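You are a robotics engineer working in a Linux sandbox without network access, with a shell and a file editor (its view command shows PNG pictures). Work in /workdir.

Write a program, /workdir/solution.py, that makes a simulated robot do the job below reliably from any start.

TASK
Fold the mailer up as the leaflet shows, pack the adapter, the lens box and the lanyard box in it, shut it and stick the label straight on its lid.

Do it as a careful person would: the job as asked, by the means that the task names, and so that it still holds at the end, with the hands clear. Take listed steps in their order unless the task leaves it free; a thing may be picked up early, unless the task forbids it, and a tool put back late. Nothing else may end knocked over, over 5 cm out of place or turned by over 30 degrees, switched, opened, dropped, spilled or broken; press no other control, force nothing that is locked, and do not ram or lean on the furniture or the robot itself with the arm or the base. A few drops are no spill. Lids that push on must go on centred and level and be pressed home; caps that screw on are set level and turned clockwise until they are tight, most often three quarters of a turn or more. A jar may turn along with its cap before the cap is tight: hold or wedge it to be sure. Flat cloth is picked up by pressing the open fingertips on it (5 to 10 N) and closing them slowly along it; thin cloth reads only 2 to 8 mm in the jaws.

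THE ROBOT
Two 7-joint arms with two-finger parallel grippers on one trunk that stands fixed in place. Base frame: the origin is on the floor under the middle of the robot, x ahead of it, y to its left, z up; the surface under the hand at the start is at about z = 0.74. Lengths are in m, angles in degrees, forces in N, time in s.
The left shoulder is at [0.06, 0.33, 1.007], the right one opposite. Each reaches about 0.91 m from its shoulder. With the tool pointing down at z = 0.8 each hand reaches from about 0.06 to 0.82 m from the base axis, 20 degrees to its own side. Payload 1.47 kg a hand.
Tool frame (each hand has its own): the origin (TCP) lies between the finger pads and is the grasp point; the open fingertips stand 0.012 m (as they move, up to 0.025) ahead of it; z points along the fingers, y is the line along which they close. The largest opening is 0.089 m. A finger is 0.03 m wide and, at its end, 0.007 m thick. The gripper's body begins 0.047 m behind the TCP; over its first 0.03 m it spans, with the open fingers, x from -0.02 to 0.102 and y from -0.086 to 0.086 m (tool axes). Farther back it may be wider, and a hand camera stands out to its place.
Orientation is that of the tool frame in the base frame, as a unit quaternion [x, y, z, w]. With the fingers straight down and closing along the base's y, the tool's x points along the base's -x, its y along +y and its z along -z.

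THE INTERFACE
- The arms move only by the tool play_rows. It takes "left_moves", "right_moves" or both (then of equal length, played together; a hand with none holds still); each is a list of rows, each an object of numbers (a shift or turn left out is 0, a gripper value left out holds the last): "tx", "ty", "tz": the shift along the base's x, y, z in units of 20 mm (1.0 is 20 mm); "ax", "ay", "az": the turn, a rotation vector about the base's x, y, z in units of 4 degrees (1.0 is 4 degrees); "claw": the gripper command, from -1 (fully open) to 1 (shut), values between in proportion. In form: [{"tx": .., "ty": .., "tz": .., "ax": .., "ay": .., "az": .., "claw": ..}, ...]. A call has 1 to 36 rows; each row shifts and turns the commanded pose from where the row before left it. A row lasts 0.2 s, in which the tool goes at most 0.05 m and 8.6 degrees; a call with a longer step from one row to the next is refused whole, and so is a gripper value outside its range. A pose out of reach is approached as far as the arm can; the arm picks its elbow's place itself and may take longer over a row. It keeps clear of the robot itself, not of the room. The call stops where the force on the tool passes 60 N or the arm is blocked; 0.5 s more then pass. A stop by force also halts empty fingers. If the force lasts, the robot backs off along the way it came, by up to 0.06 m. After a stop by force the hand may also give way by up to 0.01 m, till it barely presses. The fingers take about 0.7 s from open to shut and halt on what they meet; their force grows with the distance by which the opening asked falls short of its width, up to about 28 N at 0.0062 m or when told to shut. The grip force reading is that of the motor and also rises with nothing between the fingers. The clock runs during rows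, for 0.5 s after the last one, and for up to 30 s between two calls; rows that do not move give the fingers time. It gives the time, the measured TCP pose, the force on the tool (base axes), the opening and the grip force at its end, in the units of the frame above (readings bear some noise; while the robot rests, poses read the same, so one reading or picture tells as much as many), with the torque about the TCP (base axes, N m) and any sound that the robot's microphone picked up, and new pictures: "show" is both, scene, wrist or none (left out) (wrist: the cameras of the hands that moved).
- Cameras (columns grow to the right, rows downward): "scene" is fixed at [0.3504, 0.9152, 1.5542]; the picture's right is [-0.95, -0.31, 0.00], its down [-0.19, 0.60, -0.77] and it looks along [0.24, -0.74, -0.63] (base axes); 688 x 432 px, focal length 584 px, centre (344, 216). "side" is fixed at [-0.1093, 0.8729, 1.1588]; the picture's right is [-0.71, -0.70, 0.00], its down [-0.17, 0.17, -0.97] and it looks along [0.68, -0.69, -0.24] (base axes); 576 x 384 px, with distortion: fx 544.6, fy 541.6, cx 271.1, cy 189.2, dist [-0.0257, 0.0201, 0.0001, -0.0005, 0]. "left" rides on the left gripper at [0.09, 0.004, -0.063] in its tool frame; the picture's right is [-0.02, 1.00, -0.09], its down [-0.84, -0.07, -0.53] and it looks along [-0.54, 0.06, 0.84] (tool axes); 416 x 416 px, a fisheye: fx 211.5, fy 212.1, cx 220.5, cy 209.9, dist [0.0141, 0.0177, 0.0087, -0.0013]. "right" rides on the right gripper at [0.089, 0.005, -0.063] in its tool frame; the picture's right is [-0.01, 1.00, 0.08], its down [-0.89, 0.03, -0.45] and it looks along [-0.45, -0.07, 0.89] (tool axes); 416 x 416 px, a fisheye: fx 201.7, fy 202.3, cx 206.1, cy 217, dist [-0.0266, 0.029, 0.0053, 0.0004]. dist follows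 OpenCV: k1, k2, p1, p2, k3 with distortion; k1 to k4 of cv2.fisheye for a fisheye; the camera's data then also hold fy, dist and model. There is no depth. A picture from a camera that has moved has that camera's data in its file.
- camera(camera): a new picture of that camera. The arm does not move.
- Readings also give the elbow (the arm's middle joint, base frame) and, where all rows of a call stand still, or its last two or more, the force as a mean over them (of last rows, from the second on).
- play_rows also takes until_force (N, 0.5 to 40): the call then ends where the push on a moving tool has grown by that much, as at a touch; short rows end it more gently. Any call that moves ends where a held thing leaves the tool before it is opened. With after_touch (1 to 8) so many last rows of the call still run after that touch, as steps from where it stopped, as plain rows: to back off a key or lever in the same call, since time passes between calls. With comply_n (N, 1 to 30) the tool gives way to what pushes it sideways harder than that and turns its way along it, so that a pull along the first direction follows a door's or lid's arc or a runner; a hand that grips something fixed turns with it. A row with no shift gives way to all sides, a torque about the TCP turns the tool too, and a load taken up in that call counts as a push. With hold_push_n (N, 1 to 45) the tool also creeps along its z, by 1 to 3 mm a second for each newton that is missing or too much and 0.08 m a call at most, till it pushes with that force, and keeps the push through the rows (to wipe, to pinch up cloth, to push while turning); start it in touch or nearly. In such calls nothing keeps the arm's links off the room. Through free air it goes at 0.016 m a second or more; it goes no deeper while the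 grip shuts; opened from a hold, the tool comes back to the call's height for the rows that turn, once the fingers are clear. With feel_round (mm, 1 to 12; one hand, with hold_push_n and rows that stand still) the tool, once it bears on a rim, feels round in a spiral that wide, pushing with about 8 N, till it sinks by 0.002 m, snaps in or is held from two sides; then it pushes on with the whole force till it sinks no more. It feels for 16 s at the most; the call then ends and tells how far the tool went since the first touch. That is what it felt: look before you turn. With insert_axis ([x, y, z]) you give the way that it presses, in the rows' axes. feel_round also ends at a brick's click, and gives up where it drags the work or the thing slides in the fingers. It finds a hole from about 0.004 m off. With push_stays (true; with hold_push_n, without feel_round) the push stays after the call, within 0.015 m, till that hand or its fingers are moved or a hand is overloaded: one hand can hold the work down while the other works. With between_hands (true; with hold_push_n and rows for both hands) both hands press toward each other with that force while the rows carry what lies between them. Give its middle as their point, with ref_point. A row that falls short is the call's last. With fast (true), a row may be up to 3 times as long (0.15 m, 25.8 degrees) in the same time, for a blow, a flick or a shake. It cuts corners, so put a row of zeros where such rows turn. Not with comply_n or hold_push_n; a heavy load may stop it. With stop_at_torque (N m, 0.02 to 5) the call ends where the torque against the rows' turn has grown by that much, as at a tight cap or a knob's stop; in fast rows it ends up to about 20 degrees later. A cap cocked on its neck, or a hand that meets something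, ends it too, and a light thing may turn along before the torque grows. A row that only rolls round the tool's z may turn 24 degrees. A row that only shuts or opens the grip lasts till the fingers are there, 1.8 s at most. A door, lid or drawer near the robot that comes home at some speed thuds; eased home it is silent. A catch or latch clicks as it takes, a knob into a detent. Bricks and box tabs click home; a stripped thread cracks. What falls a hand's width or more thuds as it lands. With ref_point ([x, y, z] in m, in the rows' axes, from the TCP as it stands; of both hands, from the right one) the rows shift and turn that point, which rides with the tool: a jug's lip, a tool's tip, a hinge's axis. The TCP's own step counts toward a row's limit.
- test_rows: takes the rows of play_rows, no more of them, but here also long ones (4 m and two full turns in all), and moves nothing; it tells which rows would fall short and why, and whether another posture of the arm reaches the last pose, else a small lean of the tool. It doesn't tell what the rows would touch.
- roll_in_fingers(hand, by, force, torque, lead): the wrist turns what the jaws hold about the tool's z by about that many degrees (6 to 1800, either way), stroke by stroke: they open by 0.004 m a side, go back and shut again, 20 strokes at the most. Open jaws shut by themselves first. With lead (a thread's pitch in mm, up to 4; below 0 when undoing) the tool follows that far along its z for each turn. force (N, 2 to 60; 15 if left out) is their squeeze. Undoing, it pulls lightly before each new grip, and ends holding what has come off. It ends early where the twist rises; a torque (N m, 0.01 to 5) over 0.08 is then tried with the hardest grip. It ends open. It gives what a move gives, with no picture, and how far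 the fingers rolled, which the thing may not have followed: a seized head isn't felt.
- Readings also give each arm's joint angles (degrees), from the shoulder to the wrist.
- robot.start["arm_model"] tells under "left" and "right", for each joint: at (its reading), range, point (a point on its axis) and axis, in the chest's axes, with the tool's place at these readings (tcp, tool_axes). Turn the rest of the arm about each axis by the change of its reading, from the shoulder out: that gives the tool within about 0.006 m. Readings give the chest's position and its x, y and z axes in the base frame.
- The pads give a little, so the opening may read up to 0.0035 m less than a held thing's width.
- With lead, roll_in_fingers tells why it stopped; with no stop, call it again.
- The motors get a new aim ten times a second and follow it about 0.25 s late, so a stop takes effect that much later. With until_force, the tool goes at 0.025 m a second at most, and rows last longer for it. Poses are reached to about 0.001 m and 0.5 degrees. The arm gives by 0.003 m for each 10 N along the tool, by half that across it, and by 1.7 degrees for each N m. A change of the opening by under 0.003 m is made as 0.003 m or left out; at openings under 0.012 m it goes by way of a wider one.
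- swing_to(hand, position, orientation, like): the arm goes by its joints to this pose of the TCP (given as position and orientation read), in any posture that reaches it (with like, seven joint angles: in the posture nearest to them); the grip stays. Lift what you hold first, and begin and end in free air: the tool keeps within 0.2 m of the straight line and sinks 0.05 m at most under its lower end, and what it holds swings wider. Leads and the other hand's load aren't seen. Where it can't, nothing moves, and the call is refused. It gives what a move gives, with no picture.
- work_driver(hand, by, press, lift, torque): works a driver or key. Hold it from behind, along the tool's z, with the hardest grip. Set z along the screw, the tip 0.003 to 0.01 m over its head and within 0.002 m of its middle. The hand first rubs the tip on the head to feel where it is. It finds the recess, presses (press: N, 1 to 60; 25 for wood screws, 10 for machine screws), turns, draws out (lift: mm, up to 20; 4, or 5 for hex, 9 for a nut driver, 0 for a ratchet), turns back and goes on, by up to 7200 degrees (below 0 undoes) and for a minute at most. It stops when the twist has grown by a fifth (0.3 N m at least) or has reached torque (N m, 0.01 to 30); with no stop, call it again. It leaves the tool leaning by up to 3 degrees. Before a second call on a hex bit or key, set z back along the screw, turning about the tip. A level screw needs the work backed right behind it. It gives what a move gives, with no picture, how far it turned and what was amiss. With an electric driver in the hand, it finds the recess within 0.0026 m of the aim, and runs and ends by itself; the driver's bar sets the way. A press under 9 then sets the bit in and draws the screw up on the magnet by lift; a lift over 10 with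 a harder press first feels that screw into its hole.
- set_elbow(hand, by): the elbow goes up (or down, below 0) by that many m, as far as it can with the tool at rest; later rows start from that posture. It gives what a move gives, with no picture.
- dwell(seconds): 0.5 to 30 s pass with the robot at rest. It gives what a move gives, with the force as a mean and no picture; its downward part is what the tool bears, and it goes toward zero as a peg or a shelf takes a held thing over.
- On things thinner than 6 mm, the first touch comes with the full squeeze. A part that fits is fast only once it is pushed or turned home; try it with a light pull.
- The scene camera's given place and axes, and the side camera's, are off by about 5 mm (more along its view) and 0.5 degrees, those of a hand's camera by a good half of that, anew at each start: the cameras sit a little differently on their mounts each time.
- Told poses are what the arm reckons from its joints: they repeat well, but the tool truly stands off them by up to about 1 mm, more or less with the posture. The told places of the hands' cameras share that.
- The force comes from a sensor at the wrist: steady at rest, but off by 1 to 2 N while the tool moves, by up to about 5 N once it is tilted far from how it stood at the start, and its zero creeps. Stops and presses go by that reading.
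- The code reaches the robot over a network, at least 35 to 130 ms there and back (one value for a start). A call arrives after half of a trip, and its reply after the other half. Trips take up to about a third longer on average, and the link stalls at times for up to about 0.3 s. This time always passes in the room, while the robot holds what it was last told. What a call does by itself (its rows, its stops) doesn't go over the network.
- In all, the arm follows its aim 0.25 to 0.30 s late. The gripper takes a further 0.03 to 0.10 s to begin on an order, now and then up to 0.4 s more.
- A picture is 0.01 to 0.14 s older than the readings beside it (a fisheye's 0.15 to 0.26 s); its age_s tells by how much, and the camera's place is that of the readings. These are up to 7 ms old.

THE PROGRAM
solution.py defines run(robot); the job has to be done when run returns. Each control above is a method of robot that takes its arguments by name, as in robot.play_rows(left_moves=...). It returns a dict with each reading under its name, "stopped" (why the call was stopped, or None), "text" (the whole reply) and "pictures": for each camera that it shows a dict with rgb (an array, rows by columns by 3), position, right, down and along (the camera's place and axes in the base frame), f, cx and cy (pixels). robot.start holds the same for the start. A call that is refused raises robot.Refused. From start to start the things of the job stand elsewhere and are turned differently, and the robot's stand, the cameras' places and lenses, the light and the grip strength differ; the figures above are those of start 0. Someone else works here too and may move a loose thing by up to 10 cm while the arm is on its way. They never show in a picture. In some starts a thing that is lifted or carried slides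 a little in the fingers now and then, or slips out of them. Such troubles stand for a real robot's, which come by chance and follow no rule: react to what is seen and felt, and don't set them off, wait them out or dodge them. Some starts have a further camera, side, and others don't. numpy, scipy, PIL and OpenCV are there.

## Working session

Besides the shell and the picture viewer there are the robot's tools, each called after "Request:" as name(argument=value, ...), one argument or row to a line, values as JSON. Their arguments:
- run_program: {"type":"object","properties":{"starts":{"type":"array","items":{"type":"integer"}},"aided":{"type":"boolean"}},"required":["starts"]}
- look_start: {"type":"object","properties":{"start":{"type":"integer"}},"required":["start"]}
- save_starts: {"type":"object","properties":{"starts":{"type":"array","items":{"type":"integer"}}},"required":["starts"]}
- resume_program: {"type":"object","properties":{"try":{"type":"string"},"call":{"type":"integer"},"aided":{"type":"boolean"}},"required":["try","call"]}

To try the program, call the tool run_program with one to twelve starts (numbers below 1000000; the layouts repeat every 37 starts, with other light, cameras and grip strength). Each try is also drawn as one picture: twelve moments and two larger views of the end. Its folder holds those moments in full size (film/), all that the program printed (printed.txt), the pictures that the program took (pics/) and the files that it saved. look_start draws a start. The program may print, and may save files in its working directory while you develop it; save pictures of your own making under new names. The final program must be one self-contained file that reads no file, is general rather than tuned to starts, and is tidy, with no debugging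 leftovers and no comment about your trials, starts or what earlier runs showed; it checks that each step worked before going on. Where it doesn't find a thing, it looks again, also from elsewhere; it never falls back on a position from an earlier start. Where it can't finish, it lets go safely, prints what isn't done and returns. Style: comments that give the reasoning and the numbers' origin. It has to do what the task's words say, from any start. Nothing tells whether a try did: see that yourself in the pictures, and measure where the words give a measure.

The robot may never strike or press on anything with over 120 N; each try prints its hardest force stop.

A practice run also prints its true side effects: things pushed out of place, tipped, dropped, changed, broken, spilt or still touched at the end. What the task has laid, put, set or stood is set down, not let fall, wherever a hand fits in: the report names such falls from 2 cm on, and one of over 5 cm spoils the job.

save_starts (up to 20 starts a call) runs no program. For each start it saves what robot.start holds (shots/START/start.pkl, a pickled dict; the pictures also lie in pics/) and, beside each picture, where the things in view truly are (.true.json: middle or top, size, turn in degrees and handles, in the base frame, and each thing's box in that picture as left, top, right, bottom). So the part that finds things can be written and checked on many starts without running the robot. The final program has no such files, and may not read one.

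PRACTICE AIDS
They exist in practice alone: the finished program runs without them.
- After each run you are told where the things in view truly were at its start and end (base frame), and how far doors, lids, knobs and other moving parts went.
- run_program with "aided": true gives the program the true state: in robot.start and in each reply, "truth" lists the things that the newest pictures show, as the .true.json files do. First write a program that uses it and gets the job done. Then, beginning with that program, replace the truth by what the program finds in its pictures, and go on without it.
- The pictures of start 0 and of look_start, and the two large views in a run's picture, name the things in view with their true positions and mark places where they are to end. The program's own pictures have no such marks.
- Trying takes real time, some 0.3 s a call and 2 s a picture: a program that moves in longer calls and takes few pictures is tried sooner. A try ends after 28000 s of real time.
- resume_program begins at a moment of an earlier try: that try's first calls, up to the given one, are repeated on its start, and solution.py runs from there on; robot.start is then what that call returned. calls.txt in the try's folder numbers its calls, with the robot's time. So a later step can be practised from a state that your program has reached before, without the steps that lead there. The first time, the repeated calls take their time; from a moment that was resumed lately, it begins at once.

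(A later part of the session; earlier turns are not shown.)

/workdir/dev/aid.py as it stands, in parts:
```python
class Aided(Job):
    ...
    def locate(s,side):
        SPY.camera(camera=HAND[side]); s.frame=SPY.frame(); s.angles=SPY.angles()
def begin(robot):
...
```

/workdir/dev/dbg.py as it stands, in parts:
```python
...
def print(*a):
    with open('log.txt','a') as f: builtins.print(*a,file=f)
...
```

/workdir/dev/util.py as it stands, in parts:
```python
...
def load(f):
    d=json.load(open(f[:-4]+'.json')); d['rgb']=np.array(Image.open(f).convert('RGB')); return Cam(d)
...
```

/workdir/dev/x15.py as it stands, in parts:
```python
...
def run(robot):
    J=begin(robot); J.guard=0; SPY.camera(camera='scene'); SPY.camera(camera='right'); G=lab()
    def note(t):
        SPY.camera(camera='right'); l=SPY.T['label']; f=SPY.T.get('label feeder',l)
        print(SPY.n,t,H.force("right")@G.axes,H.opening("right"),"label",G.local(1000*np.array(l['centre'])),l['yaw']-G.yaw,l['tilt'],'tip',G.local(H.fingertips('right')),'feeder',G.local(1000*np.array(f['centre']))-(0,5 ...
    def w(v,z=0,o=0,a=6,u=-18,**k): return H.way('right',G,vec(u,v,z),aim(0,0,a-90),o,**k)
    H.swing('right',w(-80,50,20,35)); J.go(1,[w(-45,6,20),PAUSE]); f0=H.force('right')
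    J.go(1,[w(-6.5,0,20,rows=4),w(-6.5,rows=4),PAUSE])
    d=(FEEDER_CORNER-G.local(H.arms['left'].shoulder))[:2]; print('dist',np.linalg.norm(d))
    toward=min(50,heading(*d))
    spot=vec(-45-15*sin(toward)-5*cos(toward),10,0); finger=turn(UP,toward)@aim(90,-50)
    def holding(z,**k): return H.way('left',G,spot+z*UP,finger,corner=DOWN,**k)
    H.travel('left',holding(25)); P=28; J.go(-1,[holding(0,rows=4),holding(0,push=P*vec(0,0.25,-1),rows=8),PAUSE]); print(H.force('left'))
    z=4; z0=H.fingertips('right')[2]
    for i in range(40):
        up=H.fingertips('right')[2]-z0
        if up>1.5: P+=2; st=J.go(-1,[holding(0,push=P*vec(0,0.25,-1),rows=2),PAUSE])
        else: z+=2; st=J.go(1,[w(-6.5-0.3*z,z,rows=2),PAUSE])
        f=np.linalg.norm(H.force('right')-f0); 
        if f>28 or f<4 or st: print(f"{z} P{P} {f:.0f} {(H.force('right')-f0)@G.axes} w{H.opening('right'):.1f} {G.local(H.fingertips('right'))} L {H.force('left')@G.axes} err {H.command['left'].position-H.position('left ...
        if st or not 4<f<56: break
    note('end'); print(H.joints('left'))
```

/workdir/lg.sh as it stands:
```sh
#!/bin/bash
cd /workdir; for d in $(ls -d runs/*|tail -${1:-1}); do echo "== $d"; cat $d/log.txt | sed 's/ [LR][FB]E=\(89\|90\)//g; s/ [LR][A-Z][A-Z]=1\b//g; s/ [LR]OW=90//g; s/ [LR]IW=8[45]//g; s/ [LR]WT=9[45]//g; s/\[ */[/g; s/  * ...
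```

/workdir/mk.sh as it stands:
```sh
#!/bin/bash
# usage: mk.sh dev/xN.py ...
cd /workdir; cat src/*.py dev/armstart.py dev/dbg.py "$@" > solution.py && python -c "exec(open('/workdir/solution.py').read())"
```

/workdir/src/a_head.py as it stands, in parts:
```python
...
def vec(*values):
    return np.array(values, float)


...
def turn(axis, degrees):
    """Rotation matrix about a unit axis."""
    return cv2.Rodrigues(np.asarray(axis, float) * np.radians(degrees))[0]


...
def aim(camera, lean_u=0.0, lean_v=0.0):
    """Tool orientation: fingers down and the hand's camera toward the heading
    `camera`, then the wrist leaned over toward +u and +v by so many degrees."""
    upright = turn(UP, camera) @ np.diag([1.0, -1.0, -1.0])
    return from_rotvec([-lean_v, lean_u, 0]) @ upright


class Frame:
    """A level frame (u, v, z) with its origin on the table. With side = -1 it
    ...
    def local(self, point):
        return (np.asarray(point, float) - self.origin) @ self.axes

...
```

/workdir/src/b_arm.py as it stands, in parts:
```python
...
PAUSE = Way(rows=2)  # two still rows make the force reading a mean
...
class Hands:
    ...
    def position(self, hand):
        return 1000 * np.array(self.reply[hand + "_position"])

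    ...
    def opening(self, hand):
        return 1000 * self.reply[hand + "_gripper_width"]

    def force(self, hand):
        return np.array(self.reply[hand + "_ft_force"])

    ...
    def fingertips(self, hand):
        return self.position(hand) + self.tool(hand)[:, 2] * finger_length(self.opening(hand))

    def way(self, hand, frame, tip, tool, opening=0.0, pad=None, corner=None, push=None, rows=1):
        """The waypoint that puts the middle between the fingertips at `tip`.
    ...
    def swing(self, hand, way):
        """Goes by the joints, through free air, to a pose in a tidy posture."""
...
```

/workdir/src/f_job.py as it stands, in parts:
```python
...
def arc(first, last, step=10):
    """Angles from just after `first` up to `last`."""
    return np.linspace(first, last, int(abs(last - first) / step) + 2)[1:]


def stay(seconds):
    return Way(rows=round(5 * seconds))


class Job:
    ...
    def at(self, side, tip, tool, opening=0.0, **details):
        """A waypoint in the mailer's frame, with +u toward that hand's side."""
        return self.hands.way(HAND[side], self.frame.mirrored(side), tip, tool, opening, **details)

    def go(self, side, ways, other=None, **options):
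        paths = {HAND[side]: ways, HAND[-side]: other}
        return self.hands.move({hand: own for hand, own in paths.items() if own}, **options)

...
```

```bash
cd /workdir && for d in runs/035* runs/040* runs/045*; do echo $d; cat $d/log.txt | sed 's/\[ */[/g; s/  */ /g' | cut -c1-190 | head -24; sed -n '/^def run/,$p' $d/solution.py | cut -c1-220 | head -22; done
```

```text
runs/035_start0
[22.7 -0.5 -4.2 148.8 -105.8 44.9 -125.8]
7 332.5 at L [-119 10 120] w0 [-0.2 -0.2 -0.3] R [305 133 75] w26 [0.1 -0.9 0.1] M[0.473, -0.03, 0.741] y-94.0 t0 B=91 F=89 LIW=85 LLW=99 LOW=90 LWT=94 lid=92 RLW=91 ROW=90 RWT=95 tuck=88
 label [315.2 151.4 75. ] -29.0 0 [0.815, 0.816]
[17.7 18.8 -0.7 142.2 -123.5 60.3 -106.2]
10 334.8 pinched L [-119 10 120] w0 [0. -0.2 -0.2] R [305 134 78] w0 [1.4 -3.2 5.8] M[0.473, -0.03, 0.741] y-94.0 t0 B=91 F=89 LIW=85 LLW=99 LOW=90 LWT=94 lid=92 RLW=91 ROW=90 RWT=95 tuck=88
 label [315.1 152.4 78. ] -29.0 0 [0.815, 0.821]
13 337.1 lifted L [-119 11 119] w0 [-0.2 -0.3 -0.1] R [305 129 97] w2 [2.1 3.3 -13.3] M[0.473, -0.03, 0.741] y-94.0 t0 B=91 F=89 LIW=85 LOW=90 LWT=94 lid=92 RIW=84 RLW=91 ROW=90 RWT=95 tuck=
 label [316.5 147.4 93. ] -28.0 8 [0.825, 0.841]
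 [14] STOP stopped in row 11 (right hand): the held thing left the tool; the commanded pose is now the measured one
16 339.8 over L [-119 10 120] w0 [-0.2 -0.2 -0.1] R [102 16 116] w0 [0. -0.7 0.2] M[0.473, -0.03, 0.741] y-94.0 t0 F=89 LIW=85 LOW=90 LWT=94 lid=92 RFE=89 RIW=84 RLW=91 ROW=90 RWT=95 tuck=88
 label [199.3 -11.1 31. ] 156.0 40 [0.74, 0.803]
[30.8 1. 14.1 149.6 -103. 50.8 -122.6]
19 341.6 84 L [-120 10 120] w0 [0. -0.5 0.2] R [15 -15 84] w0 [0.1 -0.8 -0.1] M[0.473, -0.03, 0.741] y-94.0 t0 B=91 F=89 LOW=90 LWT=94 lid=92 RFE=89 RIW=84 RLW=91 ROW=90 RWT=95 tuck=88
 label [204.2 -10.8 21. ] 167.0 44 [0.74, 0.783]
22 343.3 69 L [-119 10 120] w0 [-0.1 -0.2 0. ] R [14 -18 69] w0 [0.2 -1. 0. ] M[0.473, -0.03, 0.741] y-94.0 t0 B=91 F=89 LOW=90 LWT=94 lid=92 RFE=89 RIW=84 RLW=91 ROW=90 RWT=95 tuck=88
 label [204.2 -10.8 21. ] 167.0 44 [0.74, 0.783]
25 346.6 tacked L [15 21 61] w0 [-0.7 -1.2 8.4] R [14 -19 69] w0 [0.2 -1. 0.2] M[0.474, -0.031, 0.741] y-94.0 t0 B=91 F=89 LIW=85 LWT=94 lid=92 RFE=89 RIW=84 RLW=91 ROW=90 RWT=95 tuck=88
 label [204.2 -10.8 21. ] 167.0 44 [0.74, 0.783]
28 349.1 off L [15 21 61] w0 [-0.8 -1.2 8.6] R [14 -47 76] w14 [0.1 -0.6 0.1] M[0.474, -0.031, 0.741] y-94.0 t0 B=91 F=89 LIW=85 LWT=94 lid=92 RFE=89 RIW=84 RLW=91 ROW=90 RWT=95 tuck=88
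 label [204.2 -10.8 21. ] 167.0 44 [0.74, 0.783]
 [29] play_rows: ['right hand out of reach, approached as far as the arm can: row 6 (row 6: joint 7 at its end (1 is at the shoulder); short by 0.028 m and 7.0 degrees)']
32 354.3 look L [-62 -2 124] w0 [-0.4 -0.5 -0.2] R [164 -71 138] w14 [-0. -0.8 0.1] M[0.473, -0.029, 0.741] y-94.0 t0 B=91 F=89 LIW=85 LOW=90 LWT=94 lid=92 RIW=84 RLW=91 ROW=90 RWT=95 tuck=8
 label [204.2 -10.8 21. ] 167.0 44 [0.74, 0.783]
def run(robot):
    J=begin(robot); J.guard=0; SPY.camera(camera='scene'); SPY.camera(camera='right')
    def note(t):
        SPY.camera(camera='left'); SPY.camera(camera='right'); rep(t); l=SPY.T['label']; print('   label',J.frame.local(1000*np.array(l['centre'])),l['yaw']-J.frame.yaw,l['tilt'],l['foot_top_z'])
    l=SPY.T['label']
    G=Frame(np.r_[1000*np.array(l['centre'][:2]),740],l['yaw'])
    w=partial(H.way,'right',G); t=aim(0,0,-72)
    J.go(1,[w((0,-90,130),aim(180,0,-60),26)],[J.at(-1,(120,10,120),aim(180,20))])
    H.swing('right',w((0,-80,120),aim(0,0,-60),26)); print(H.joints('right'))
    J.go(1,[w((0,-50,78),t,26),w((0,-21,75.5),t,26,rows=3),PAUSE]); note('at'); print(H.joints('right'))
    J.go(1,[w((0,-21,75.5),t,0,rows=3),PAUSE]); note('pinched')
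    J.go(1,[w((0,-24,105),t,0,rows=6),PAUSE],carrying=True); note('lifted')
    t=aim(0,0,-62)
    J.go(1,[w((0,-80,125),t),J.at(1,(15,-19,110),t),PAUSE],carrying=True,stride=25); note('over'); print(H.joints('right'))
    J.go(1,[J.at(1,(15,-15,84),t,rows=3),PAUSE]); note('84')
    J.go(1,[J.at(1,(15,-18,69),t,rows=3),PAUSE]); note('69')
    p=lambda u,v,z,**k: J.at(-1,(-u,v,z),aim(180,8,0),corner=DOWN,**k)
    J.go(-1,[p(0,22,85),p(0,22,60,rows=2),p(0,22,57,push=6*DOWN,rows=2),stay(1)]); note('tacked')
    J.go(1,[J.at(1,(15,-15,75),t,14,rows=2),J.at(1,(15,-45,75),t,14,rows=5),PAUSE]); note('off')
    J.go(1,[J.at(1,(60,-90,120),t,14),J.at(1,(220,-60,150),aim(0,0,-20),14)]); 
    J.go(-1,[p(0,22,70,rows=2),J.at(-1,(60,0,130),aim(180)),PAUSE]); note('look')
runs/040_start0
7 [3.7 -37.7 101.6] 1.6 [1.9 3. -12.8] [-339.7 -339.8 -130. ] label [3.7 -16.7 96. ] 2.0 9 feeder [2.3 27.7 46. ] 2.0 9
9 [-0.9 -51.5 114.6] 0.3 [0.2 -0.7 0. ] [8.4 5.4 -20. ] label [-0.9 -28. 111. ] 2.0 4 feeder [1.8 8.3 37. ] 3.0 0
11 [0.5 -65.8 119.8] 0.3 [0.4 -0.6 0. ] [5.9 27.7 10. ] label [1.7 -43. 117. ] 3.0 2 feeder [1.8 8.3 37. ] 3.0 0
13 [-0.2 -80. 124.7] 0.3 [0.6 -0.7 0. ] [5.9 27.7 30. ] label [1. -56.6 120. ] 3.0 6 feeder [1.8 8.3 37. ] 3.0 0
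15 [-11.6 -93.2 123.5] 0.3 [0.6 -0.7 0.1] [3.4 49.9 40. ] label [-11.4 -70.6 118. ] 4.0 9 feeder [1.8 8.3 37. ] 3.0 0
17 [-22.2 -106.4 123.4] 0.3 [0.5 -0.6 0. ] [14.3 33.1 20. ] label [-22.9 -84. 117. ] 6.0 12 feeder [1.8 8.3 37. ] 3.0 0
19 [-33.3 -119.3 122.3] 0.3 [0.5 -0.8 0.2] [0.4 36.1 10. ] label [-35. -96.7 115. ] 8.0 14 feeder [1.8 8.3 37. ] 3.0 0
21 [-45.2 -132.6 121.5] 0.3 [0.4 -0.6 -0.1] [22.7 38.6 0. ] label [-46.5 -110.1 113. ] 9.0 17 feeder [1.8 8.3 37. ] 3.0 0
23 [-56.6 -145.7 120.6] 0.3 [0.5 -0.6 0.1] [-8. 30.6 10. ] label [-58.9 -124.1 112. ] 11.0 17 feeder [1.8 8.3 37. ] 3.0 0
25 [-67.7 -159. 119.2] 0.3 [0.5 -0.8 -0.1] [44.9 41.1 0. ] label [-71. -136.7 111. ] 13.0 17 feeder [1.8 8.3 37. ] 3.0 0
27 [-79.2 -172.5 118.2] 0.3 [0.5 -0.6 0.1] [8.8 41.5 20. ] label [-83.4 -150.7 110. ] 15.0 17 feeder [1.8 8.3 37. ] 3.0 0
29 [-90.4 -186.1 117.8] 0.3 [0.6 -0.4 -0.2] [34. 57.8 30. ] label [-94.9 -164.2 109. ] 17.0 17 feeder [1.8 8.3 37. ] 3.0 0
31 [-101.7 -199.9 116.5] 0.3 [0.7 -0.9 -0.2] [56.2 60.3 20. ] label [-107.3 -178.2 108. ] 19.0 18 feeder [1.8 8.3 37. ] 3.0 0
33 [-112.8 -213.1 115.9] 0.3 [0.5 -0.8 -0.1] [44.9 41.1 10. ] label [-118.8 -191.6 107. ] 20.0 18 feeder [1.8 8.3 37. ] 3.0 0
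35 [-123.6 -226.3 114.9] 0.3 [0.7 -0.6 0.2] [-13.4 39. 30. ] label [-130.3 -205.1 106. ] 22.0 18 feeder [1.8 8.3 37. ] 3.0 0
37 [-135.1 -240.2 113.7] 0.3 [0.6 -0.8 0. ] [34. 57.8 10. ] label [-142.7 -219.1 105. ] 24.0 18 feeder [1.8 8.3 37. ] 3.0 0
def run(robot):
    J=begin(robot); J.guard=0; SPY.camera(camera='scene'); SPY.camera(camera='right')
    G=Frame([602,-355,740],-123)
    def note(t):
        SPY.camera(camera='right'); l=SPY.T['label']; f=SPY.T['label feeder']; print(SPY.n,t,G.local(H.fingertips('right')),H.opening('right'),H.force('right')@G.axes,H.reply['right_ft_torque']@G.axes*1000,'   label',G.l
    t=aim(0,0,-62); w=partial(H.way,'right',G)
    H.command['right']=w((0,-24,105),aim(0,0,-72),0)
    for st in H._steps('right',[w((0,-80,125),t),J.at(1,(15,-19,110),t)],18)[:16]:
        s=J.go(1,[st,PAUSE],carrying=True); note('')
        if s: break
runs/045_start0
1799075018.9922402
5 at [0.4 -8.7 75.7] 20.0 [0.2 -0.6 -0.5] label [0. 0. 75.] 0.0 0 [0.815, 0.816] [-0.1 -0. -0. ]
7 pinched [0.4 -9.5 75.2] 0.3 [0.6 -0.9 -0.4] label [0. 0. 76.] 0.0 0 [0.815, 0.817] [-0.1 -0. -0. ]
9 draw -25 [1.5 -16.8 75. ] 0.3 [-1.7 14. -0.1] label [0.6 -6.7 76. ] 1.0 0 [0.815, 0.817] [-0.3 -7.2 -0. ]
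11 draw -40 [2.5 -33.8 75.5] 0.3 [-0.2 11.8 -0.4] label [1.3 -22.8 76. ] 2.0 0 [0.815, 0.817] [-0.2 -22.5 -0. ]
13 draw -55 [3.1 -47. 75.6] 0.3 [0.1 14.2 -0.3] label [1.5 -34.5 76. ] 3.0 0 [0.815, 0.817] [-0.8 -34.7 -0. ]
15 draw -70 [3.5 -62.4 75.5] 0.3 [0.8 14.2 -0.6] label [1.9 -48.3 76. ] 4.0 0 [0.815, 0.817] [-1.8 -48.2 -0. ]
17 draw -85 [3.1 -77.3 75.7] 0.3 [1.3 13.8 -0.3] label [0.9 -61.9 76. ] 5.0 0 [0.815, 0.817] [-3.6 -62.3 -0. ]
 [18] STOP stopped in row 9 (right hand): the force on the tool passed its limit at 60 N (the readings are from after the stop); the commanded pose is now the me
19 draw -9 [-9.7 -51.1 75.4] 0.3 [1.5 4.1 -12.1] label [-10.1 -40.5 76. ] 0.0 0 [0.815, 0.817] [-10.2 -40.5 -0. ]
21 roll (0, 8, 0) [-23.5 -29.6 87.7] 4.0 [-13.8 -33.6 16.6] label [-23.1 -21.5 88. ] -8.0 6 [0.823, 0.832] [-16.4 -26.7 6. ]
[281.9 -696.4 140. ]
 [22] STOP stopped in row 3 (right hand): the held thing left the tool; the commanded pose is now the measured one
24 roll (0, -8, 0) [-0.2 -15.5 77.2] 6.4 [8.5 -16.3 3.6] label [-4.7 -17.1 79. ] 4.0 4 [0.816, 0.822] [-6.1 -16.7 4. ]
[155.9 958.2 150. ]
26 roll (0, 0, 0) [2.9 -15.7 74.2] 4.5 [10.5 -16.7 0.5] label [-1.1 -17.2 76. ] 3.0 0 [0.815, 0.817] [-4.8 -17.1 1. ]
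[72.1 563.9 -190. ]
28 tug 12 [2.3 -15.4 75. ] 4.0 [8.5 -15.2 -0.1] label [-1.6 -16.3 77. ] 3.0 1 [0.816, 0.817] [-4.8 -17.1 1. ]
30 tug 20 [-0.4 -17.4 77. ] 4.0 [7.5 -19.6 3.2] label [-4.1 -17.9 78. ] 1.0 2 [0.817, 0.82] [-5.4 -19.8 2. ]
32 tug 30 [-0.4 -21.2 77.8] 4.0 [12. -29. 8.5] label [-3.2 -23.2 80. ] 1.0 2 [0.818, 0.821] [-3.6 -24.6 3. ]
34 tug up 12 [-0.5 -20.3 77.5] 4.0 [11.3 -27.6 8.3] label [-2.9 -21.8 79. ] 1.0 2 [0.818, 0.821] [-4.1 -23.7 2. ]
36 tug up 20 [0.3 -19.6 77.5] 4.0 [13. -29.1 9.4] label [-2. -21.3 79. ] 1.0 2 [0.818, 0.82] [-3. -21.8 2. ]
38 tug up 30 [0.3 -18.2 78.7] 4.0 [11.5 -25.5 6.8] label [-1.7 -19.9 80. ] 1.0 3 [0.818, 0.822] [-3. -21.8 3. ]
40 lift [-0.1 -17.2 80.4] 4.0 [6.1 -11.2 -3.2] label [-2.8 -18.2 82. ] 1.0 4 [0.82, 0.824] [-3.5 -21. 4. ]
def run(robot):
    J=begin(robot); J.guard=0; SPY.camera(camera='scene'); SPY.camera(camera='right')
    def note(t):
        SPY.camera(camera='right'); l=SPY.T['label']; print(SPY.n,t,G.local(H.fingertips('right')),H.opening('right'),H.force('right')@G.axes,'   label',G.local(1000*np.array(l['centre'])),l['yaw']-G.yaw,l['tilt'],l['foo
    l=SPY.T['label']; print(time.time())
    G=Frame(np.r_[1000*np.array(l['centre'][:2]),SPY.z0],l['yaw'])
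    def w(a,v,z,o=0,**k): return H.way('right',G,(0,v,75.3+z),aim(0,0,a-90),o,**k)
    H.swing('right',w(35,-80,45,20))
    J.go(1,[w(15,-50,10,20),w(3,-45,1,20),w(3,-9,0.5,20,rows=3),PAUSE]); note('at')
    J.go(1,[w(3,-9,0.5,0,rows=3),PAUSE]); note('pinched'); f0=H.force('right')
    for v in (-25,-40,-55,-70,-85,-9):
        J.go(1,[w(3,v,0.5),PAUSE],stride=8); note(f' draw {v}')
    def tw(r,z=0.5,v=-9,**k): return H.way('right',G,(0,v,75.3+z),from_rotvec(r)@aim(0,0,-87),0,**k)
    for r in ((0,8,0),(0,-8,0),(0,0,0)):
        J.go(1,[tw(r,rows=3),PAUSE]); note(f' roll {r}'); print(H.reply['right_ft_torque']@G.axes*1000)
    for d in (12,20,30):
        J.go(1,[w(3,-9-d,0.5),w(3,-9,0.5),PAUSE],fast=True); note(f' tug {d}')
    for d in (12,20,30):
        J.go(1,[w(3,-9,d),w(3,-9,0.5),PAUSE],fast=True); note(f' tug up {d}')
    J.go(1,[w(3,-14,5,rows=3),PAUSE]); note('lift')
```

```bash
cd /workdir && python - <<'E'
s=open('dev/x15.py').read()
s=s.replace("def w(v,z=0,o=0,a=6,u=-18,**k): return H.way('right',G,vec(u,v,z),aim(0,0,a-90),o,**k)","def w(v,z=0,o=0,a=6,u=-36,r=0,**k): return H.way('right',G,vec(u,v,z),turn((0,1,0),r)@aim(0,0,a-90),o,**k)")
s=s.replace("if up>1.5: P+=2","if up>3 and P<34: P+=2").replace("w(-6.5-0.3*z,z,rows=2)","w(-6.5,z,r=min(z/3,3),rows=2)").replace("vec(0,0.25,-1)","DOWN")
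s=s.replace("if f>28 or","if f>20 or").replace(" err {H.command['left'].position-H.position('left')}"," T{H.reply['right_ft_torque']@G.axes*1000}")
open('dev/x15.py','w').write(s)
E
./mk.sh dev/aid.py dev/x15.py
```

```text
(no output)
```

Request:
run_program(
  starts=[0,37],
  aided=true,
)

```text
start 0: the program ran to its end; ended at 22 s after 11 calls; force stops 0; side effects: wo label feed is still touched; wo label is still touched; picture: runs/058_start0/film.png
truly, at the start (base frame, m): mailer middle [0.585, -0.047, 0.741], turned -89.0 degrees; adapter middle [0.747, 0.438, 0.756], turned 23.0 degrees; mailer inside top [0.589, -0.047, 0.743], turned -89.0 degrees; lens box middle [0.664, 0.383, 0.754], turned 123.0 degrees; lanyard box middle [0.58, 0.317, 0.752], turned 15.0 degrees; label middle [0.601, -0.356, 0.815], turned -122.0 degrees; mailer front wall middle [0.509, -0.048, 0.741], turned to 0.0 degrees (shut 90.0, open 0.0); mailer right outer wall middle [0.586, -0.169, 0.741], turned to -0.0 degrees (shut 90.0, open 0.0); mailer right front ear middle [0.512, -0.158, 0.741], turned to -0.0 degrees (shut 90.0, open 0.0); mailer back wall middle [0.66, -0.045, 0.741], turned to -0.0 degrees (shut 90.0, open 0.0); mailer right wall top middle [0.587, -0.201, 0.741], turned to -0.0 degrees (shut 90.0, open 0.0); mailer right back ear middle [0.66, -0.155, 0.741], turned to 0.0 degrees (shut 90.0, open 0.0); mailer right inner wall middle [0.587, -0.233, 0.741], turned to -0.0 degrees (shut 90.0, open 0.0); mailer left front ear middle [0.509, 0.062, 0.741], turned to -0.0 degrees (shut 90.0, open 0.0); mailer left outer wall middle [0.583, 0.076, 0.741], turned to -0.0 degrees (shut 90.0, open 0.0); mailer lid middle [0.734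, -0.044, 0.741], turned to -0.0 degrees (shut 90.0, open 0.0)
truly, at the end (base frame, m): mailer middle [0.585, -0.047, 0.741], turned -89.0 degrees; adapter middle [0.747, 0.438, 0.756], turned 23.0 degrees; mailer inside top [0.589, -0.047, 0.743], turned -89.0 degrees; lens box middle [0.664, 0.383, 0.754], turned 123.0 degrees; lanyard box middle [0.58, 0.317, 0.752], turned 15.0 degrees; label middle [0.601, -0.356, 0.82], turned -122.0 degrees; label feeder middle [0.646, -0.384, 0.777], turned -122.0 degrees; mailer right inner wall middle [0.587, -0.233, 0.741], turned to -0.0 degrees (shut 90.0, open 0.0); mailer right wall top middle [0.587, -0.201, 0.741], turned to -0.0 degrees (shut 90.0, open 0.0); mailer right outer wall middle [0.586, -0.169, 0.741], turned to -0.0 degrees (shut 90.0, open 0.0); mailer right back ear middle [0.66, -0.155, 0.741], turned to 0.0 degrees (shut 90.0, open 0.0); mailer right front ear middle [0.512, -0.158, 0.741], turned to -0.0 degrees (shut 90.0, open 0.0); mailer right lid wing middle [0.735, -0.147, 0.741], turned to 0.0 degrees (shut 90.0, open 0.0); mailer back wall middle [0.66, -0.045, 0.741], turned to -0.0 degrees (shut 90.0, open 0.0); mailer lid middle [0.734, -0.044, 0.741], turned to -0.0 degrees (shut 90.0, open 0.0); mailer front wall middle [0.509, -0.048, 0.741], turned to 0.0 degrees (shut 90.0, open 0.0)
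truly, parts that move: mailer front wall turns from 90 (shut) to 0 (open) degrees: 0 at the start, 0 to 0 on the way, 0 at the end; mailer right outer wall turns from 90 (shut) to 0 (open) degrees: -0 at the start, -0 to -0 on the way, -0 at the end; mailer right front ear turns from 90 (shut) to 0 (open) degrees: -0 at the start, -0 to -0 on the way, -0 at the end; mailer back wall turns from 90 (shut) to 0 (open) degrees: -0 at the start, -0 to -0 on the way, -0 at the end; mailer right wall top turns from 90 (shut) to 0 (open) degrees: -0 at the start, -0 to -0 on the way, -0 at the end; mailer right back ear turns from 90 (shut) to 0 (open) degrees: 0 at the start, 0 to 0 on the way, 0 at the end; mailer right inner wall turns from 90 (shut) to 0 (open) degrees: -0 at the start, -0 to -0 on the way, -0 at the end; mailer left front ear turns from 90 (shut) to 0 (open) degrees: -0 at the start, -0 to -0 on the way, -0 at the end

start 37: the program ran to its end; ended at 23 s after 11 calls; force stops 0; side effects: wo label feed is still touched; wo label is still touched; picture: runs/058_start37/film.png
truly, at the start (base frame, m): mailer middle [0.585, -0.047, 0.741], turned -89.0 degrees; adapter middle [0.747, 0.438, 0.756], turned 23.0 degrees; mailer inside top [0.589, -0.047, 0.743], turned -89.0 degrees; lens box middle [0.664, 0.383, 0.754], turned 123.0 degrees; lanyard box middle [0.58, 0.317, 0.752], turned 15.0 degrees; label middle [0.601, -0.356, 0.815], turned -122.0 degrees; mailer right front ear middle [0.512, -0.158, 0.741], turned to -0.0 degrees (shut 90.0, open 0.0); mailer front wall middle [0.509, -0.048, 0.741], turned to 0.0 degrees (shut 90.0, open 0.0); mailer right outer wall middle [0.586, -0.169, 0.741], turned to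 -0.0 degrees (shut 90.0, open 0.0); mailer right wall top middle [0.587, -0.202, 0.741], turned to -0.0 degrees (shut 90.0, open 0.0); mailer right inner wall middle [0.587, -0.233, 0.741], turned to -0.0 degrees (shut 90.0, open 0.0); mailer left front ear middle [0.509, 0.062, 0.741], turned to -0.0 degrees (shut 90.0, open 0.0); mailer right back ear middle [0.66, -0.156, 0.741], turned to 0.0 degrees (shut 90.0, open 0.0); mailer back wall middle [0.66, -0.046, 0.741], turned to -0.0 degrees (shut 90.0, open 0.0); mailer left outer wall middle [0.583, 0.076, 0.741], turned to -0.0 degrees (shut 90.0, open 0.0); mailer left wall top middle [0.582, 0.108, 0.741], turned to -0.0 degrees (shut 90.0, open 0.0)
truly, at the end (base frame, m): mailer middle [0.585, -0.047, 0.741], turned -89.0 degrees; adapter middle [0.747, 0.438, 0.756], turned 23.0 degrees; mailer inside top [0.589, -0.047, 0.743], turned -89.0 degrees; lens box middle [0.664, 0.383, 0.754], turned 123.0 degrees; lanyard box middle [0.58, 0.317, 0.752], turned 15.0 degrees; label middle [0.601, -0.356, 0.82], turned -122.0 degrees; label feeder middle [0.646, -0.384, 0.777], turned -122.0 degrees; mailer right inner wall middle [0.587, -0.233, 0.741], turned to -0.0 degrees (shut 90.0, open 0.0); mailer right wall top middle [0.587, -0.202, 0.741], turned to -0.0 degrees (shut 90.0, open 0.0); mailer right outer wall middle [0.586, -0.169, 0.741], turned to -0.0 degrees (shut 90.0, open 0.0); mailer right back ear middle [0.66, -0.156, 0.741], turned to 0.0 degrees (shut 90.0, open 0.0); mailer right front ear middle [0.512, -0.158, 0.741], turned to -0.0 degrees (shut 90.0, open 0.0); mailer right lid wing middle [0.735, -0.147, 0.741], turned to 0.0 degrees (shut 90.0, open 0.0); mailer back wall middle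 [0.66, -0.046, 0.741], turned to -0.0 degrees (shut 90.0, open 0.0); mailer lid middle [0.734, -0.044, 0.741], turned to -0.0 degrees (shut 90.0, open 0.0); mailer front wall middle [0.509, -0.048, 0.741], turned to 0.0 degrees (shut 90.0, open 0.0)
truly, parts that move: mailer right front ear turns from 90 (shut) to 0 (open) degrees: -0 at the start, -0 to -0 on the way, -0 at the end; mailer front wall turns from 90 (shut) to 0 (open) degrees: 0 at the start, 0 to 0 on the way, 0 at the end; mailer right outer wall turns from 90 (shut) to 0 (open) degrees: -0 at the start, -0 to -0 on the way, -0 at the end; mailer right wall top turns from 90 (shut) to 0 (open) degrees: -0 at the start, -0 to -0 on the way, -0 at the end; mailer right inner wall turns from 90 (shut) to 0 (open) degrees: -0 at the start, -0 to -0 on the way, -0 at the end; mailer left front ear turns from 90 (shut) to 0 (open) degrees: -0 at the start, -0 to -0 on the way, -0 at the end; mailer right back ear turns from 90 (shut) to 0 (open) degrees: 0 at the start, 0 to 0 on the way, 0 at the end; mailer back wall turns from 90 (shut) to 0 (open) degrees: -0 at the start, -0 to -0 on the way, -0 at the end
```

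```bash
cd /workdir && ./lg.sh 2
```

```text
== runs/058_start0
dist 870.8447412978616
across left 0 [22.4 72.3 52.8 53.2 -79.5 28.6 109.4] [47.6 60. -0.3 59.9 0.7 11.1 73.4]
[-4.1 5.6 24. ]
6 P28 1 [1.1 -0. -0.6] w0.3 [-35.7 -6.4 6.6] L [-2.8 -6.1 23.8] T[63.6 -7.4 -100. ]
11 end [1.6 -0.4 -1. ] 0.3 label [0. 0. 4.5] 0.0 13 tip [-35.7 -6.4 6.6] feeder [-0.1 -0. -0.5] 0.0 0
[18. 89.2 70. 47.8 -60.5 24.9 71.3]
== runs/058_start37
dist 870.785981817487
across left 0 [29.2 65.7 32.9 55. -57.4 20.2 104.4] [47.6 60. -0.3 59.9 0.7 11.1 73.4]
[-3.9 6.7 24.5]
6 P28 0 [-0.1 -0.1 0.3] w0.5 [-36. -6.6 6.7] L [-3.7 -6.8 24.5] T[-27.6 6.4 20. ]
11 end [0. 0.4 0.1] 0.5 label [0. 0. 4.5] 0.0 6 tip [-36. -6.6 6.7] feeder [-0.1 -0. -0.5] 0.0 0
[19.4 84.5 59.9 49.7 -46.8 20.8 67.5]
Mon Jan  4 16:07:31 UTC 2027
```

```bash
cd /workdir
cat > dev/x16.py <<'E'
def lab():
    l=SPY.T['label']; return Frame(np.r_[1000*np.array(l['centre'][:2]),SPY.z0+75.5],l['yaw'])
def run(robot):
    J=begin(robot); J.guard=0; SPY.camera(camera='scene'); SPY.camera(camera='right'); G=lab()
    k=int(abs(robot.start['pictures']['scene']['position'][0])*1e4)
    U,V=CASES.get(k,(30,-8)); print(k,U,V)
    def note(t):
        SPY.camera(camera='right'); l=SPY.T['label']; f=SPY.T.get('label feeder',l)
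        print(SPY.n,t,H.force("right")@G.axes,H.opening("right"),"label",G.local(1000*np.array(l['centre'])),l['yaw']-G.yaw,l['tilt'],'tip',G.local(H.fingertips('right')),'feeder',G.local(1000*np.array(f['centre']))-(0,53,-38),f['yaw']-G.yaw,f['tilt'])
    def w(v,z=0,o=0,a=6,u=U,r=0,**k): return H.way('right',G,vec(u,v,z),turn((0,1,0),r)@aim(0,0,a-90),o,**k)
    H.swing('right',w(-80,50,20,35)); J.go(1,[w(-45,6,20),PAUSE]); f0=H.force('right')
    J.go(1,[w(V,0,20,rows=4),w(V,rows=4),PAUSE])
    for z in range(0,15):
        st=J.go(1,[w(V,z,r=-np.sign(U)*min(z/3,5),rows=2),PAUSE])
        f=np.linalg.norm(H.force('right')-f0); 
        print(f"{z} {f:.0f} {(H.force('right')-f0)@G.axes} w{H.opening('right'):.1f} {G.local(H.fingertips('right'))} T{H.reply['right_ft_torque']@G.axes*1000}")
        if st or (f<2 and z>3): break
    note('end')
E
python - <<'E' >> /workdir/dev/x16.py
import pickle
k=lambda s:int(abs(pickle.load(open(f'/workdir/shots/{s}/start.pkl','rb'))['pictures']['scene']['position'][0])*1e4)
print('CASES=',{k(0):(-36,-6.5),k(37):(36,-6.5),k(74):(36,-13)})
E
./mk.sh dev/aid.py dev/x16.py
```

```text
(no output)
```

Request:
run_program(
  starts=[0,37,74],
  aided=true,
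)

```text
start 0: the program ran to its end; ended at 17 s after 11 calls; force stops 0; side effects: wo label is still touched; picture: runs/059_start0/film.png
truly, at the start (base frame, m): mailer middle [0.585, -0.047, 0.741], turned -89.0 degrees; adapter middle [0.747, 0.438, 0.756], turned 23.0 degrees; mailer inside top [0.589, -0.047, 0.743], turned -89.0 degrees; lens box middle [0.664, 0.383, 0.754], turned 123.0 degrees; lanyard box middle [0.58, 0.317, 0.752], turned 15.0 degrees; label middle [0.601, -0.356, 0.815], turned -122.0 degrees; mailer front wall middle [0.509, -0.048, 0.741], turned to 0.0 degrees (shut 90.0, open 0.0); mailer right outer wall middle [0.586, -0.169, 0.741], turned to -0.0 degrees (shut 90.0, open 0.0); mailer right front ear middle [0.512, -0.158, 0.741], turned to -0.0 degrees (shut 90.0, open 0.0); mailer back wall middle [0.66, -0.045, 0.741], turned to -0.0 degrees (shut 90.0, open 0.0); mailer right wall top middle [0.587, -0.201, 0.741], turned to -0.0 degrees (shut 90.0, open 0.0); mailer right back ear middle [0.66, -0.155, 0.741], turned to 0.0 degrees (shut 90.0, open 0.0); mailer right inner wall middle [0.587, -0.233, 0.741], turned to -0.0 degrees (shut 90.0, open 0.0); mailer left front ear middle [0.509, 0.062, 0.741], turned to -0.0 degrees (shut 90.0, open 0.0); mailer left outer wall middle [0.583, 0.076, 0.741], turned to -0.0 degrees (shut 90.0, open 0.0); mailer lid middle [0.734, -0.044, 0.741], turned to -0.0 degrees (shut 90.0, open 0.0)
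truly, at the end (base frame, m): mailer middle [0.585, -0.047, 0.741], turned -89.0 degrees; adapter middle [0.747, 0.438, 0.756], turned 23.0 degrees; mailer inside top [0.589, -0.047, 0.743], turned -89.0 degrees; lens box middle [0.664, 0.383, 0.754], turned 123.0 degrees; lanyard box middle [0.58, 0.317, 0.752], turned 15.0 degrees; label middle [0.601, -0.356, 0.819], turned -122.0 degrees; label feeder middle [0.646, -0.384, 0.777], turned -122.0 degrees; mailer right inner wall middle [0.587, -0.233, 0.741], turned to -0.0 degrees (shut 90.0, open 0.0); mailer right wall top middle [0.587, -0.201, 0.741], turned to -0.0 degrees (shut 90.0, open 0.0); mailer right outer wall middle [0.586, -0.169, 0.741], turned to -0.0 degrees (shut 90.0, open 0.0); mailer right back ear middle [0.66, -0.155, 0.741], turned to 0.0 degrees (shut 90.0, open 0.0); mailer right front ear middle [0.512, -0.158, 0.741], turned to -0.0 degrees (shut 90.0, open 0.0); mailer right lid wing middle [0.735, -0.147, 0.741], turned to 0.0 degrees (shut 90.0, open 0.0); mailer back wall middle [0.66, -0.045, 0.741], turned to -0.0 degrees (shut 90.0, open 0.0); mailer front wall middle [0.509, -0.048, 0.741], turned to 0.0 degrees (shut 90.0, open 0.0); mailer lid middle [0.734, -0.044, 0.741], turned to -0.0 degrees (shut 90.0, open 0.0)
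truly, parts that move: mailer front wall turns from 90 (shut) to 0 (open) degrees: 0 at the start, 0 to 0 on the way, 0 at the end; mailer right outer wall turns from 90 (shut) to 0 (open) degrees: -0 at the start, -0 to -0 on the way, -0 at the end; mailer right front ear turns from 90 (shut) to 0 (open) degrees: -0 at the start, -0 to -0 on the way, -0 at the end; mailer back wall turns from 90 (shut) to 0 (open) degrees: -0 at the start, -0 to -0 on the way, -0 at the end; mailer right wall top turns from 90 (shut) to 0 (open) degrees: -0 at the start, -0 to -0 on the way, -0 at the end; mailer right back ear turns from 90 (shut) to 0 (open) degrees: 0 at the start, 0 to 0 on the way, 0 at the end; mailer right inner wall turns from 90 (shut) to 0 (open) degrees: -0 at the start, -0 to -0 on the way, -0 at the end; mailer left front ear turns from 90 (shut) to 0 (open) degrees: -0 at the start, -0 to -0 on the way, -0 at the end

start 37: the program ran to its end; ended at 18 s after 13 calls; force stops 0; side effects: wo label is still touched; picture: runs/059_start37/film.png
truly, at the start (base frame, m): mailer middle [0.585, -0.047, 0.741], turned -89.0 degrees; adapter middle [0.747, 0.438, 0.756], turned 23.0 degrees; mailer inside top [0.589, -0.047, 0.743], turned -89.0 degrees; lens box middle [0.664, 0.383, 0.754], turned 123.0 degrees; lanyard box middle [0.58, 0.317, 0.752], turned 15.0 degrees; label middle [0.601, -0.356, 0.815], turned -122.0 degrees; mailer right front ear middle [0.512, -0.158, 0.741], turned to -0.0 degrees (shut 90.0, open 0.0); mailer front wall middle [0.509, -0.048, 0.741], turned to 0.0 degrees (shut 90.0, open 0.0); mailer right outer wall middle [0.586, -0.169, 0.741], turned to -0.0 degrees (shut 90.0, open 0.0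); mailer right wall top middle [0.587, -0.202, 0.741], turned to -0.0 degrees (shut 90.0, open 0.0); mailer right inner wall middle [0.587, -0.233, 0.741], turned to -0.0 degrees (shut 90.0, open 0.0); mailer left front ear middle [0.509, 0.062, 0.741], turned to -0.0 degrees (shut 90.0, open 0.0); mailer right back ear middle [0.66, -0.156, 0.741], turned to 0.0 degrees (shut 90.0, open 0.0); mailer back wall middle [0.66, -0.046, 0.741], turned to -0.0 degrees (shut 90.0, open 0.0); mailer left outer wall middle [0.583, 0.076, 0.741], turned to -0.0 degrees (shut 90.0, open 0.0); mailer left wall top middle [0.582, 0.108, 0.741], turned to -0.0 degrees (shut 90.0, open 0.0)
truly, at the end (base frame, m): mailer middle [0.585, -0.047, 0.741], turned -89.0 degrees; adapter middle [0.747, 0.438, 0.756], turned 23.0 degrees; mailer inside top [0.589, -0.047, 0.743], turned -89.0 degrees; lens box middle [0.664, 0.383, 0.754], turned 123.0 degrees; lanyard box middle [0.58, 0.317, 0.752], turned 15.0 degrees; label middle [0.601, -0.357, 0.82], turned -122.0 degrees; label feeder middle [0.646, -0.384, 0.777], turned -122.0 degrees; mailer right inner wall middle [0.587, -0.233, 0.741], turned to -0.0 degrees (shut 90.0, open 0.0); mailer right wall top middle [0.587, -0.202, 0.741], turned to -0.0 degrees (shut 90.0, open 0.0); mailer right outer wall middle [0.586, -0.169, 0.741], turned to -0.0 degrees (shut 90.0, open 0.0); mailer right front ear middle [0.512, -0.158, 0.741], turned to -0.0 degrees (shut 90.0, open 0.0); mailer right back ear middle [0.66, -0.156, 0.741], turned to 0.0 degrees (shut 90.0, open 0.0); mailer right lid wing middle [0.735, -0.147, 0.741], turned to 0.0 degrees (shut 90.0, open 0.0); mailer front wall middle [0.509, -0.048, 0.741], turned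 to 0.0 degrees (shut 90.0, open 0.0); mailer back wall middle [0.66, -0.046, 0.741], turned to -0.0 degrees (shut 90.0, open 0.0); mailer lid middle [0.734, -0.044, 0.741], turned to -0.0 degrees (shut 90.0, open 0.0)
truly, parts that move: mailer right front ear turns from 90 (shut) to 0 (open) degrees: -0 at the start, -0 to -0 on the way, -0 at the end; mailer front wall turns from 90 (shut) to 0 (open) degrees: 0 at the start, 0 to 0 on the way, 0 at the end; mailer right outer wall turns from 90 (shut) to 0 (open) degrees: -0 at the start, -0 to -0 on the way, -0 at the end; mailer right wall top turns from 90 (shut) to 0 (open) degrees: -0 at the start, -0 to -0 on the way, -0 at the end; mailer right inner wall turns from 90 (shut) to 0 (open) degrees: -0 at the start, -0 to -0 on the way, -0 at the end; mailer left front ear turns from 90 (shut) to 0 (open) degrees: -0 at the start, -0 to -0 on the way, -0 at the end; mailer right back ear turns from 90 (shut) to 0 (open) degrees: 0 at the start, 0 to 0 on the way, 0 at the end; mailer back wall turns from 90 (shut) to 0 (open) degrees: -0 at the start, -0 to -0 on the way, -0 at the end

start 74: the program ran to its end; ended at 16 s after 11 calls; force stops 0; side effects: wo label is still touched; picture: runs/059_start74/film.png
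truly, at the start (base frame, m): mailer middle [0.585, -0.047, 0.741], turned -89.0 degrees; adapter middle [0.747, 0.438, 0.756], turned 23.0 degrees; mailer inside top [0.589, -0.047, 0.743], turned -89.0 degrees; lens box middle [0.664, 0.383, 0.754], turned 123.0 degrees; lanyard box middle [0.58, 0.317, 0.752], turned 15.0 degrees; label middle [0.601, -0.356, 0.815], turned -122.0 degrees; mailer left inner wall middle [0.582, 0.14, 0.741], turned to -0.0 degrees (shut 90.0, open 0.0); mailer left wall top middle [0.582, 0.108, 0.741], turned to -0.0 degrees (shut 90.0, open 0.0); mailer left front ear middle [0.509, 0.062, 0.741], turned to -0.0 degrees (shut 90.0, open 0.0); mailer left outer wall middle [0.583, 0.076, 0.741], turned to -0.0 degrees (shut 90.0, open 0.0); picking tray middle [0.68, 0.379, 0.745], turned 121.0 degrees; mailer right front ear middle [0.512, -0.158, 0.741], turned to -0.0 degrees (shut 90.0, open 0.0); mailer front wall middle [0.509, -0.048, 0.741], turned to 0.0 degrees (shut 90.0, open 0.0); mailer left back ear middle [0.657, 0.065, 0.741], turned to 0.0 degrees (shut 90.0, open 0.0); mailer right outer wall middle [0.586, -0.169, 0.741], turned to -0.0 degrees (shut 90.0, open 0.0); mailer right wall top middle [0.587, -0.201, 0.741], turned to -0.0 degrees (shut 90.0, open 0.0)
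truly, at the end (base frame, m): mailer middle [0.585, -0.047, 0.741], turned -89.0 degrees; adapter middle [0.747, 0.438, 0.756], turned 23.0 degrees; mailer inside top [0.589, -0.047, 0.743], turned -89.0 degrees; lens box middle [0.664, 0.383, 0.754], turned 123.0 degrees; lanyard box middle [0.58, 0.317, 0.752], turned 15.0 degrees; label middle [0.601, -0.356, 0.818], turned -122.0 degrees; label feeder middle [0.646, -0.384, 0.777], turned -122.0 degrees; mailer right inner wall middle [0.587, -0.233, 0.741], turned to -0.0 degrees (shut 90.0, open 0.0); mailer right wall top middle [0.587, -0.201, 0.741], turned to -0.0 degrees (shut 90.0, open 0.0); mailer right outer wall middle [0.586, -0.169, 0.741], turned to -0.0 degrees (shut 90.0, open 0.0); mailer right front ear middle [0.512, -0.158, 0.741], turned to -0.0 degrees (shut 90.0, open 0.0); mailer right back ear middle [0.66, -0.155, 0.741], turned to 0.0 degrees (shut 90.0, open 0.0); mailer right lid wing middle [0.735, -0.147, 0.741], turned to 0.0 degrees (shut 90.0, open 0.0); mailer left inner wall middle [0.582, 0.14, 0.741], turned to -0.0 degrees (shut 90.0, open 0.0); mailer front wall middle [0.509, -0.048, 0.741], turned to 0.0 degrees (shut 90.0, open 0.0); mailer left wall top middle [0.582, 0.108, 0.741], turned to -0.0 degrees (shut 90.0, open 0.0)
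truly, parts that move: mailer left inner wall turns from 90 (shut) to 0 (open) degrees: -0 at the start, -0 to -0 on the way, -0 at the end; mailer left wall top turns from 90 (shut) to 0 (open) degrees: -0 at the start, -0 to -0 on the way, -0 at the end; mailer left front ear turns from 90 (shut) to 0 (open) degrees: -0 at the start, -0 to -0 on the way, -0 at the end; mailer left outer wall turns from 90 (shut) to 0 (open) degrees: -0 at the start, -0 to -0 on the way, -0 at the end; mailer right front ear turns from 90 (shut) to 0 (open) degrees: -0 at the start, -0 to -0 on the way, -0 at the end; mailer front wall turns from 90 (shut) to 0 (open) degrees: 0 at the start, 0 to 0 on the way, 0 at the end; mailer left back ear turns from 90 (shut) to 0 (open) degrees: 0 at the start, 0 to 0 on the way, 0 at the end; mailer right outer wall turns from 90 (shut) to 0 (open) degrees: -0 at the start, -0 to -0 on the way, -0 at the end
```

```bash
cd /workdir && ./lg.sh 3
```

```text
== runs/059_start0
3504 -36 -6.5
0 1 [0.2 -1.2 -0.1] w0.8 [-36.4 -6.2 -0.4] T[-39.2 81.6 -10. ]
1 3 [-0.7 0.2 -2.9] w0.8 [-36.5 -6.2 -0.1] T[-100.7 161.1 40. ]
2 0 [-0. -0.1 0. ] w0.3 [-36.3 -6.2 1.7] T[-5.3 8.5 -20. ]
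3 0 [-0.1 0. -0.2] w0.3 [-36.2 -6.1 3. ] T[8.5 5.3 -40. ]
4 0 [0.2 -0.3 -0.1] w0.3 [-36.2 -6. 3.8] T[-5.3 8.5 20. ]
11 end [0.5 -0.8 -0.3] 0.3 label [0. 0. 3.5] 0.0 6 tip [-36.2 -6. 3.8] feeder [-0.1 -0. -0.5] 0.0 0
== runs/059_start37
9143 36 -6.5
0 1 [-0.4 -0.3 -0.4] w0.5 [35.8 -6.6 0.6] T[39.2 12.7 40. ]
1 2 [-0.3 -2.3 -0.2] w0.5 [35.9 -6.5 1.2] T[30.7 7.4 -20. ]
2 3 [-0.3 -2.5 -0.4] w0.5 [36. -6.6 1.9] T[41.3 -9.5 -10. ]
3 3 [-0.2 -2.6 -0.4] w0.5 [35.8 -6.6 2.8] T[39.2 12.7 0. ]
4 3 [-0.3 -2.8 -0.3] w0.5 [35.9 -6.6 3.7] T[30.7 7.4 -10. ]
5 3 [-0. -2.8 -0.5] w0.5 [35.6 -6.6 4.5] T[44.5 4.2 20. ]
6 1 [0.4 0.3 -0.1] w0.5 [36. -6.1 6.2] T[-19.1 11.7 50. ]
13 end [0.3 0.8 0.1] 0.5 label [0.8 0.5 4.5] 0.0 6 tip [36. -6.1 6.2] feeder [-0.1 -0. -0.5] 0.0 0
== runs/059_start74
3389 36 -13
0 2 [0.4 0.3 2.4] w0.3 [35.8 -12.6 0.5] T[-335. 26.5 -150. ]
1 1 [-0.7 0.7 0. ] w0.3 [35.7 -12.5 0.9] T[-431.4 -45.5 -140. ]
2 2 [-0.6 0.3 -1.9] w0.3 [35.7 -12.5 0.9] T[-454.7 -83.7 -100. ]
3 2 [-0.1 -1.5 -0.4] w0.3 [36. -12.3 3.8] T[-322.2 -12.7 -130. ]
4 1 [-0.8 -0.2 -0.1] w0.3 [35.8 -12.4 4.2] T[-375.2 -22.2 -190. ]
11 end [-1.6 -1.4 2.6] 0.3 label [0. 0. 2.5] 0.0 7 tip [35.8 -12.4 4.2] feeder [-0.1 -0. -0.5] 0.0 0
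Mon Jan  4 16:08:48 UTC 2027
```

```bash
cd /workdir
cat > dev/x17.py <<'E'
def run(robot):
    J=begin(robot); J.guard=0; J.locate(-1)
    def note(t):
        SPY.camera(camera='left'); SPY.camera(camera='scene'); print(t,H.force('right'),[(n,SPY.T[n]['centre'],SPY.T[n].get('tilt'),n in SPY.fresh) for n in ('label','mailer','mailer lid')])
    J.go(-1,[J.at(-1,(-15,-20,130),aim(0,0,10)),J.at(-1,(200,40,140),aim(90,0,10))]); note('a')
    def lift(a): return J.at(1,vec(0,48,0)+turn((-1,0,0),a)@vec(0,-84,-8),turn((-1,0,0),a)@aim(0,0,-96))
    J.go(1,[J.at(1,(0,-75,-20),aim(0,0,-96)),J.at(1,(0,-36,-14),aim(0,0,-96))],stride=15); note('under')
    for a in (20,40,50,60): J.go(1,[lift(b) for b in arc(a-10,a,3)]+[stay(1)]); note(a)
E
./mk.sh dev/aid.py dev/x17.py
```

```text
(no output)
```

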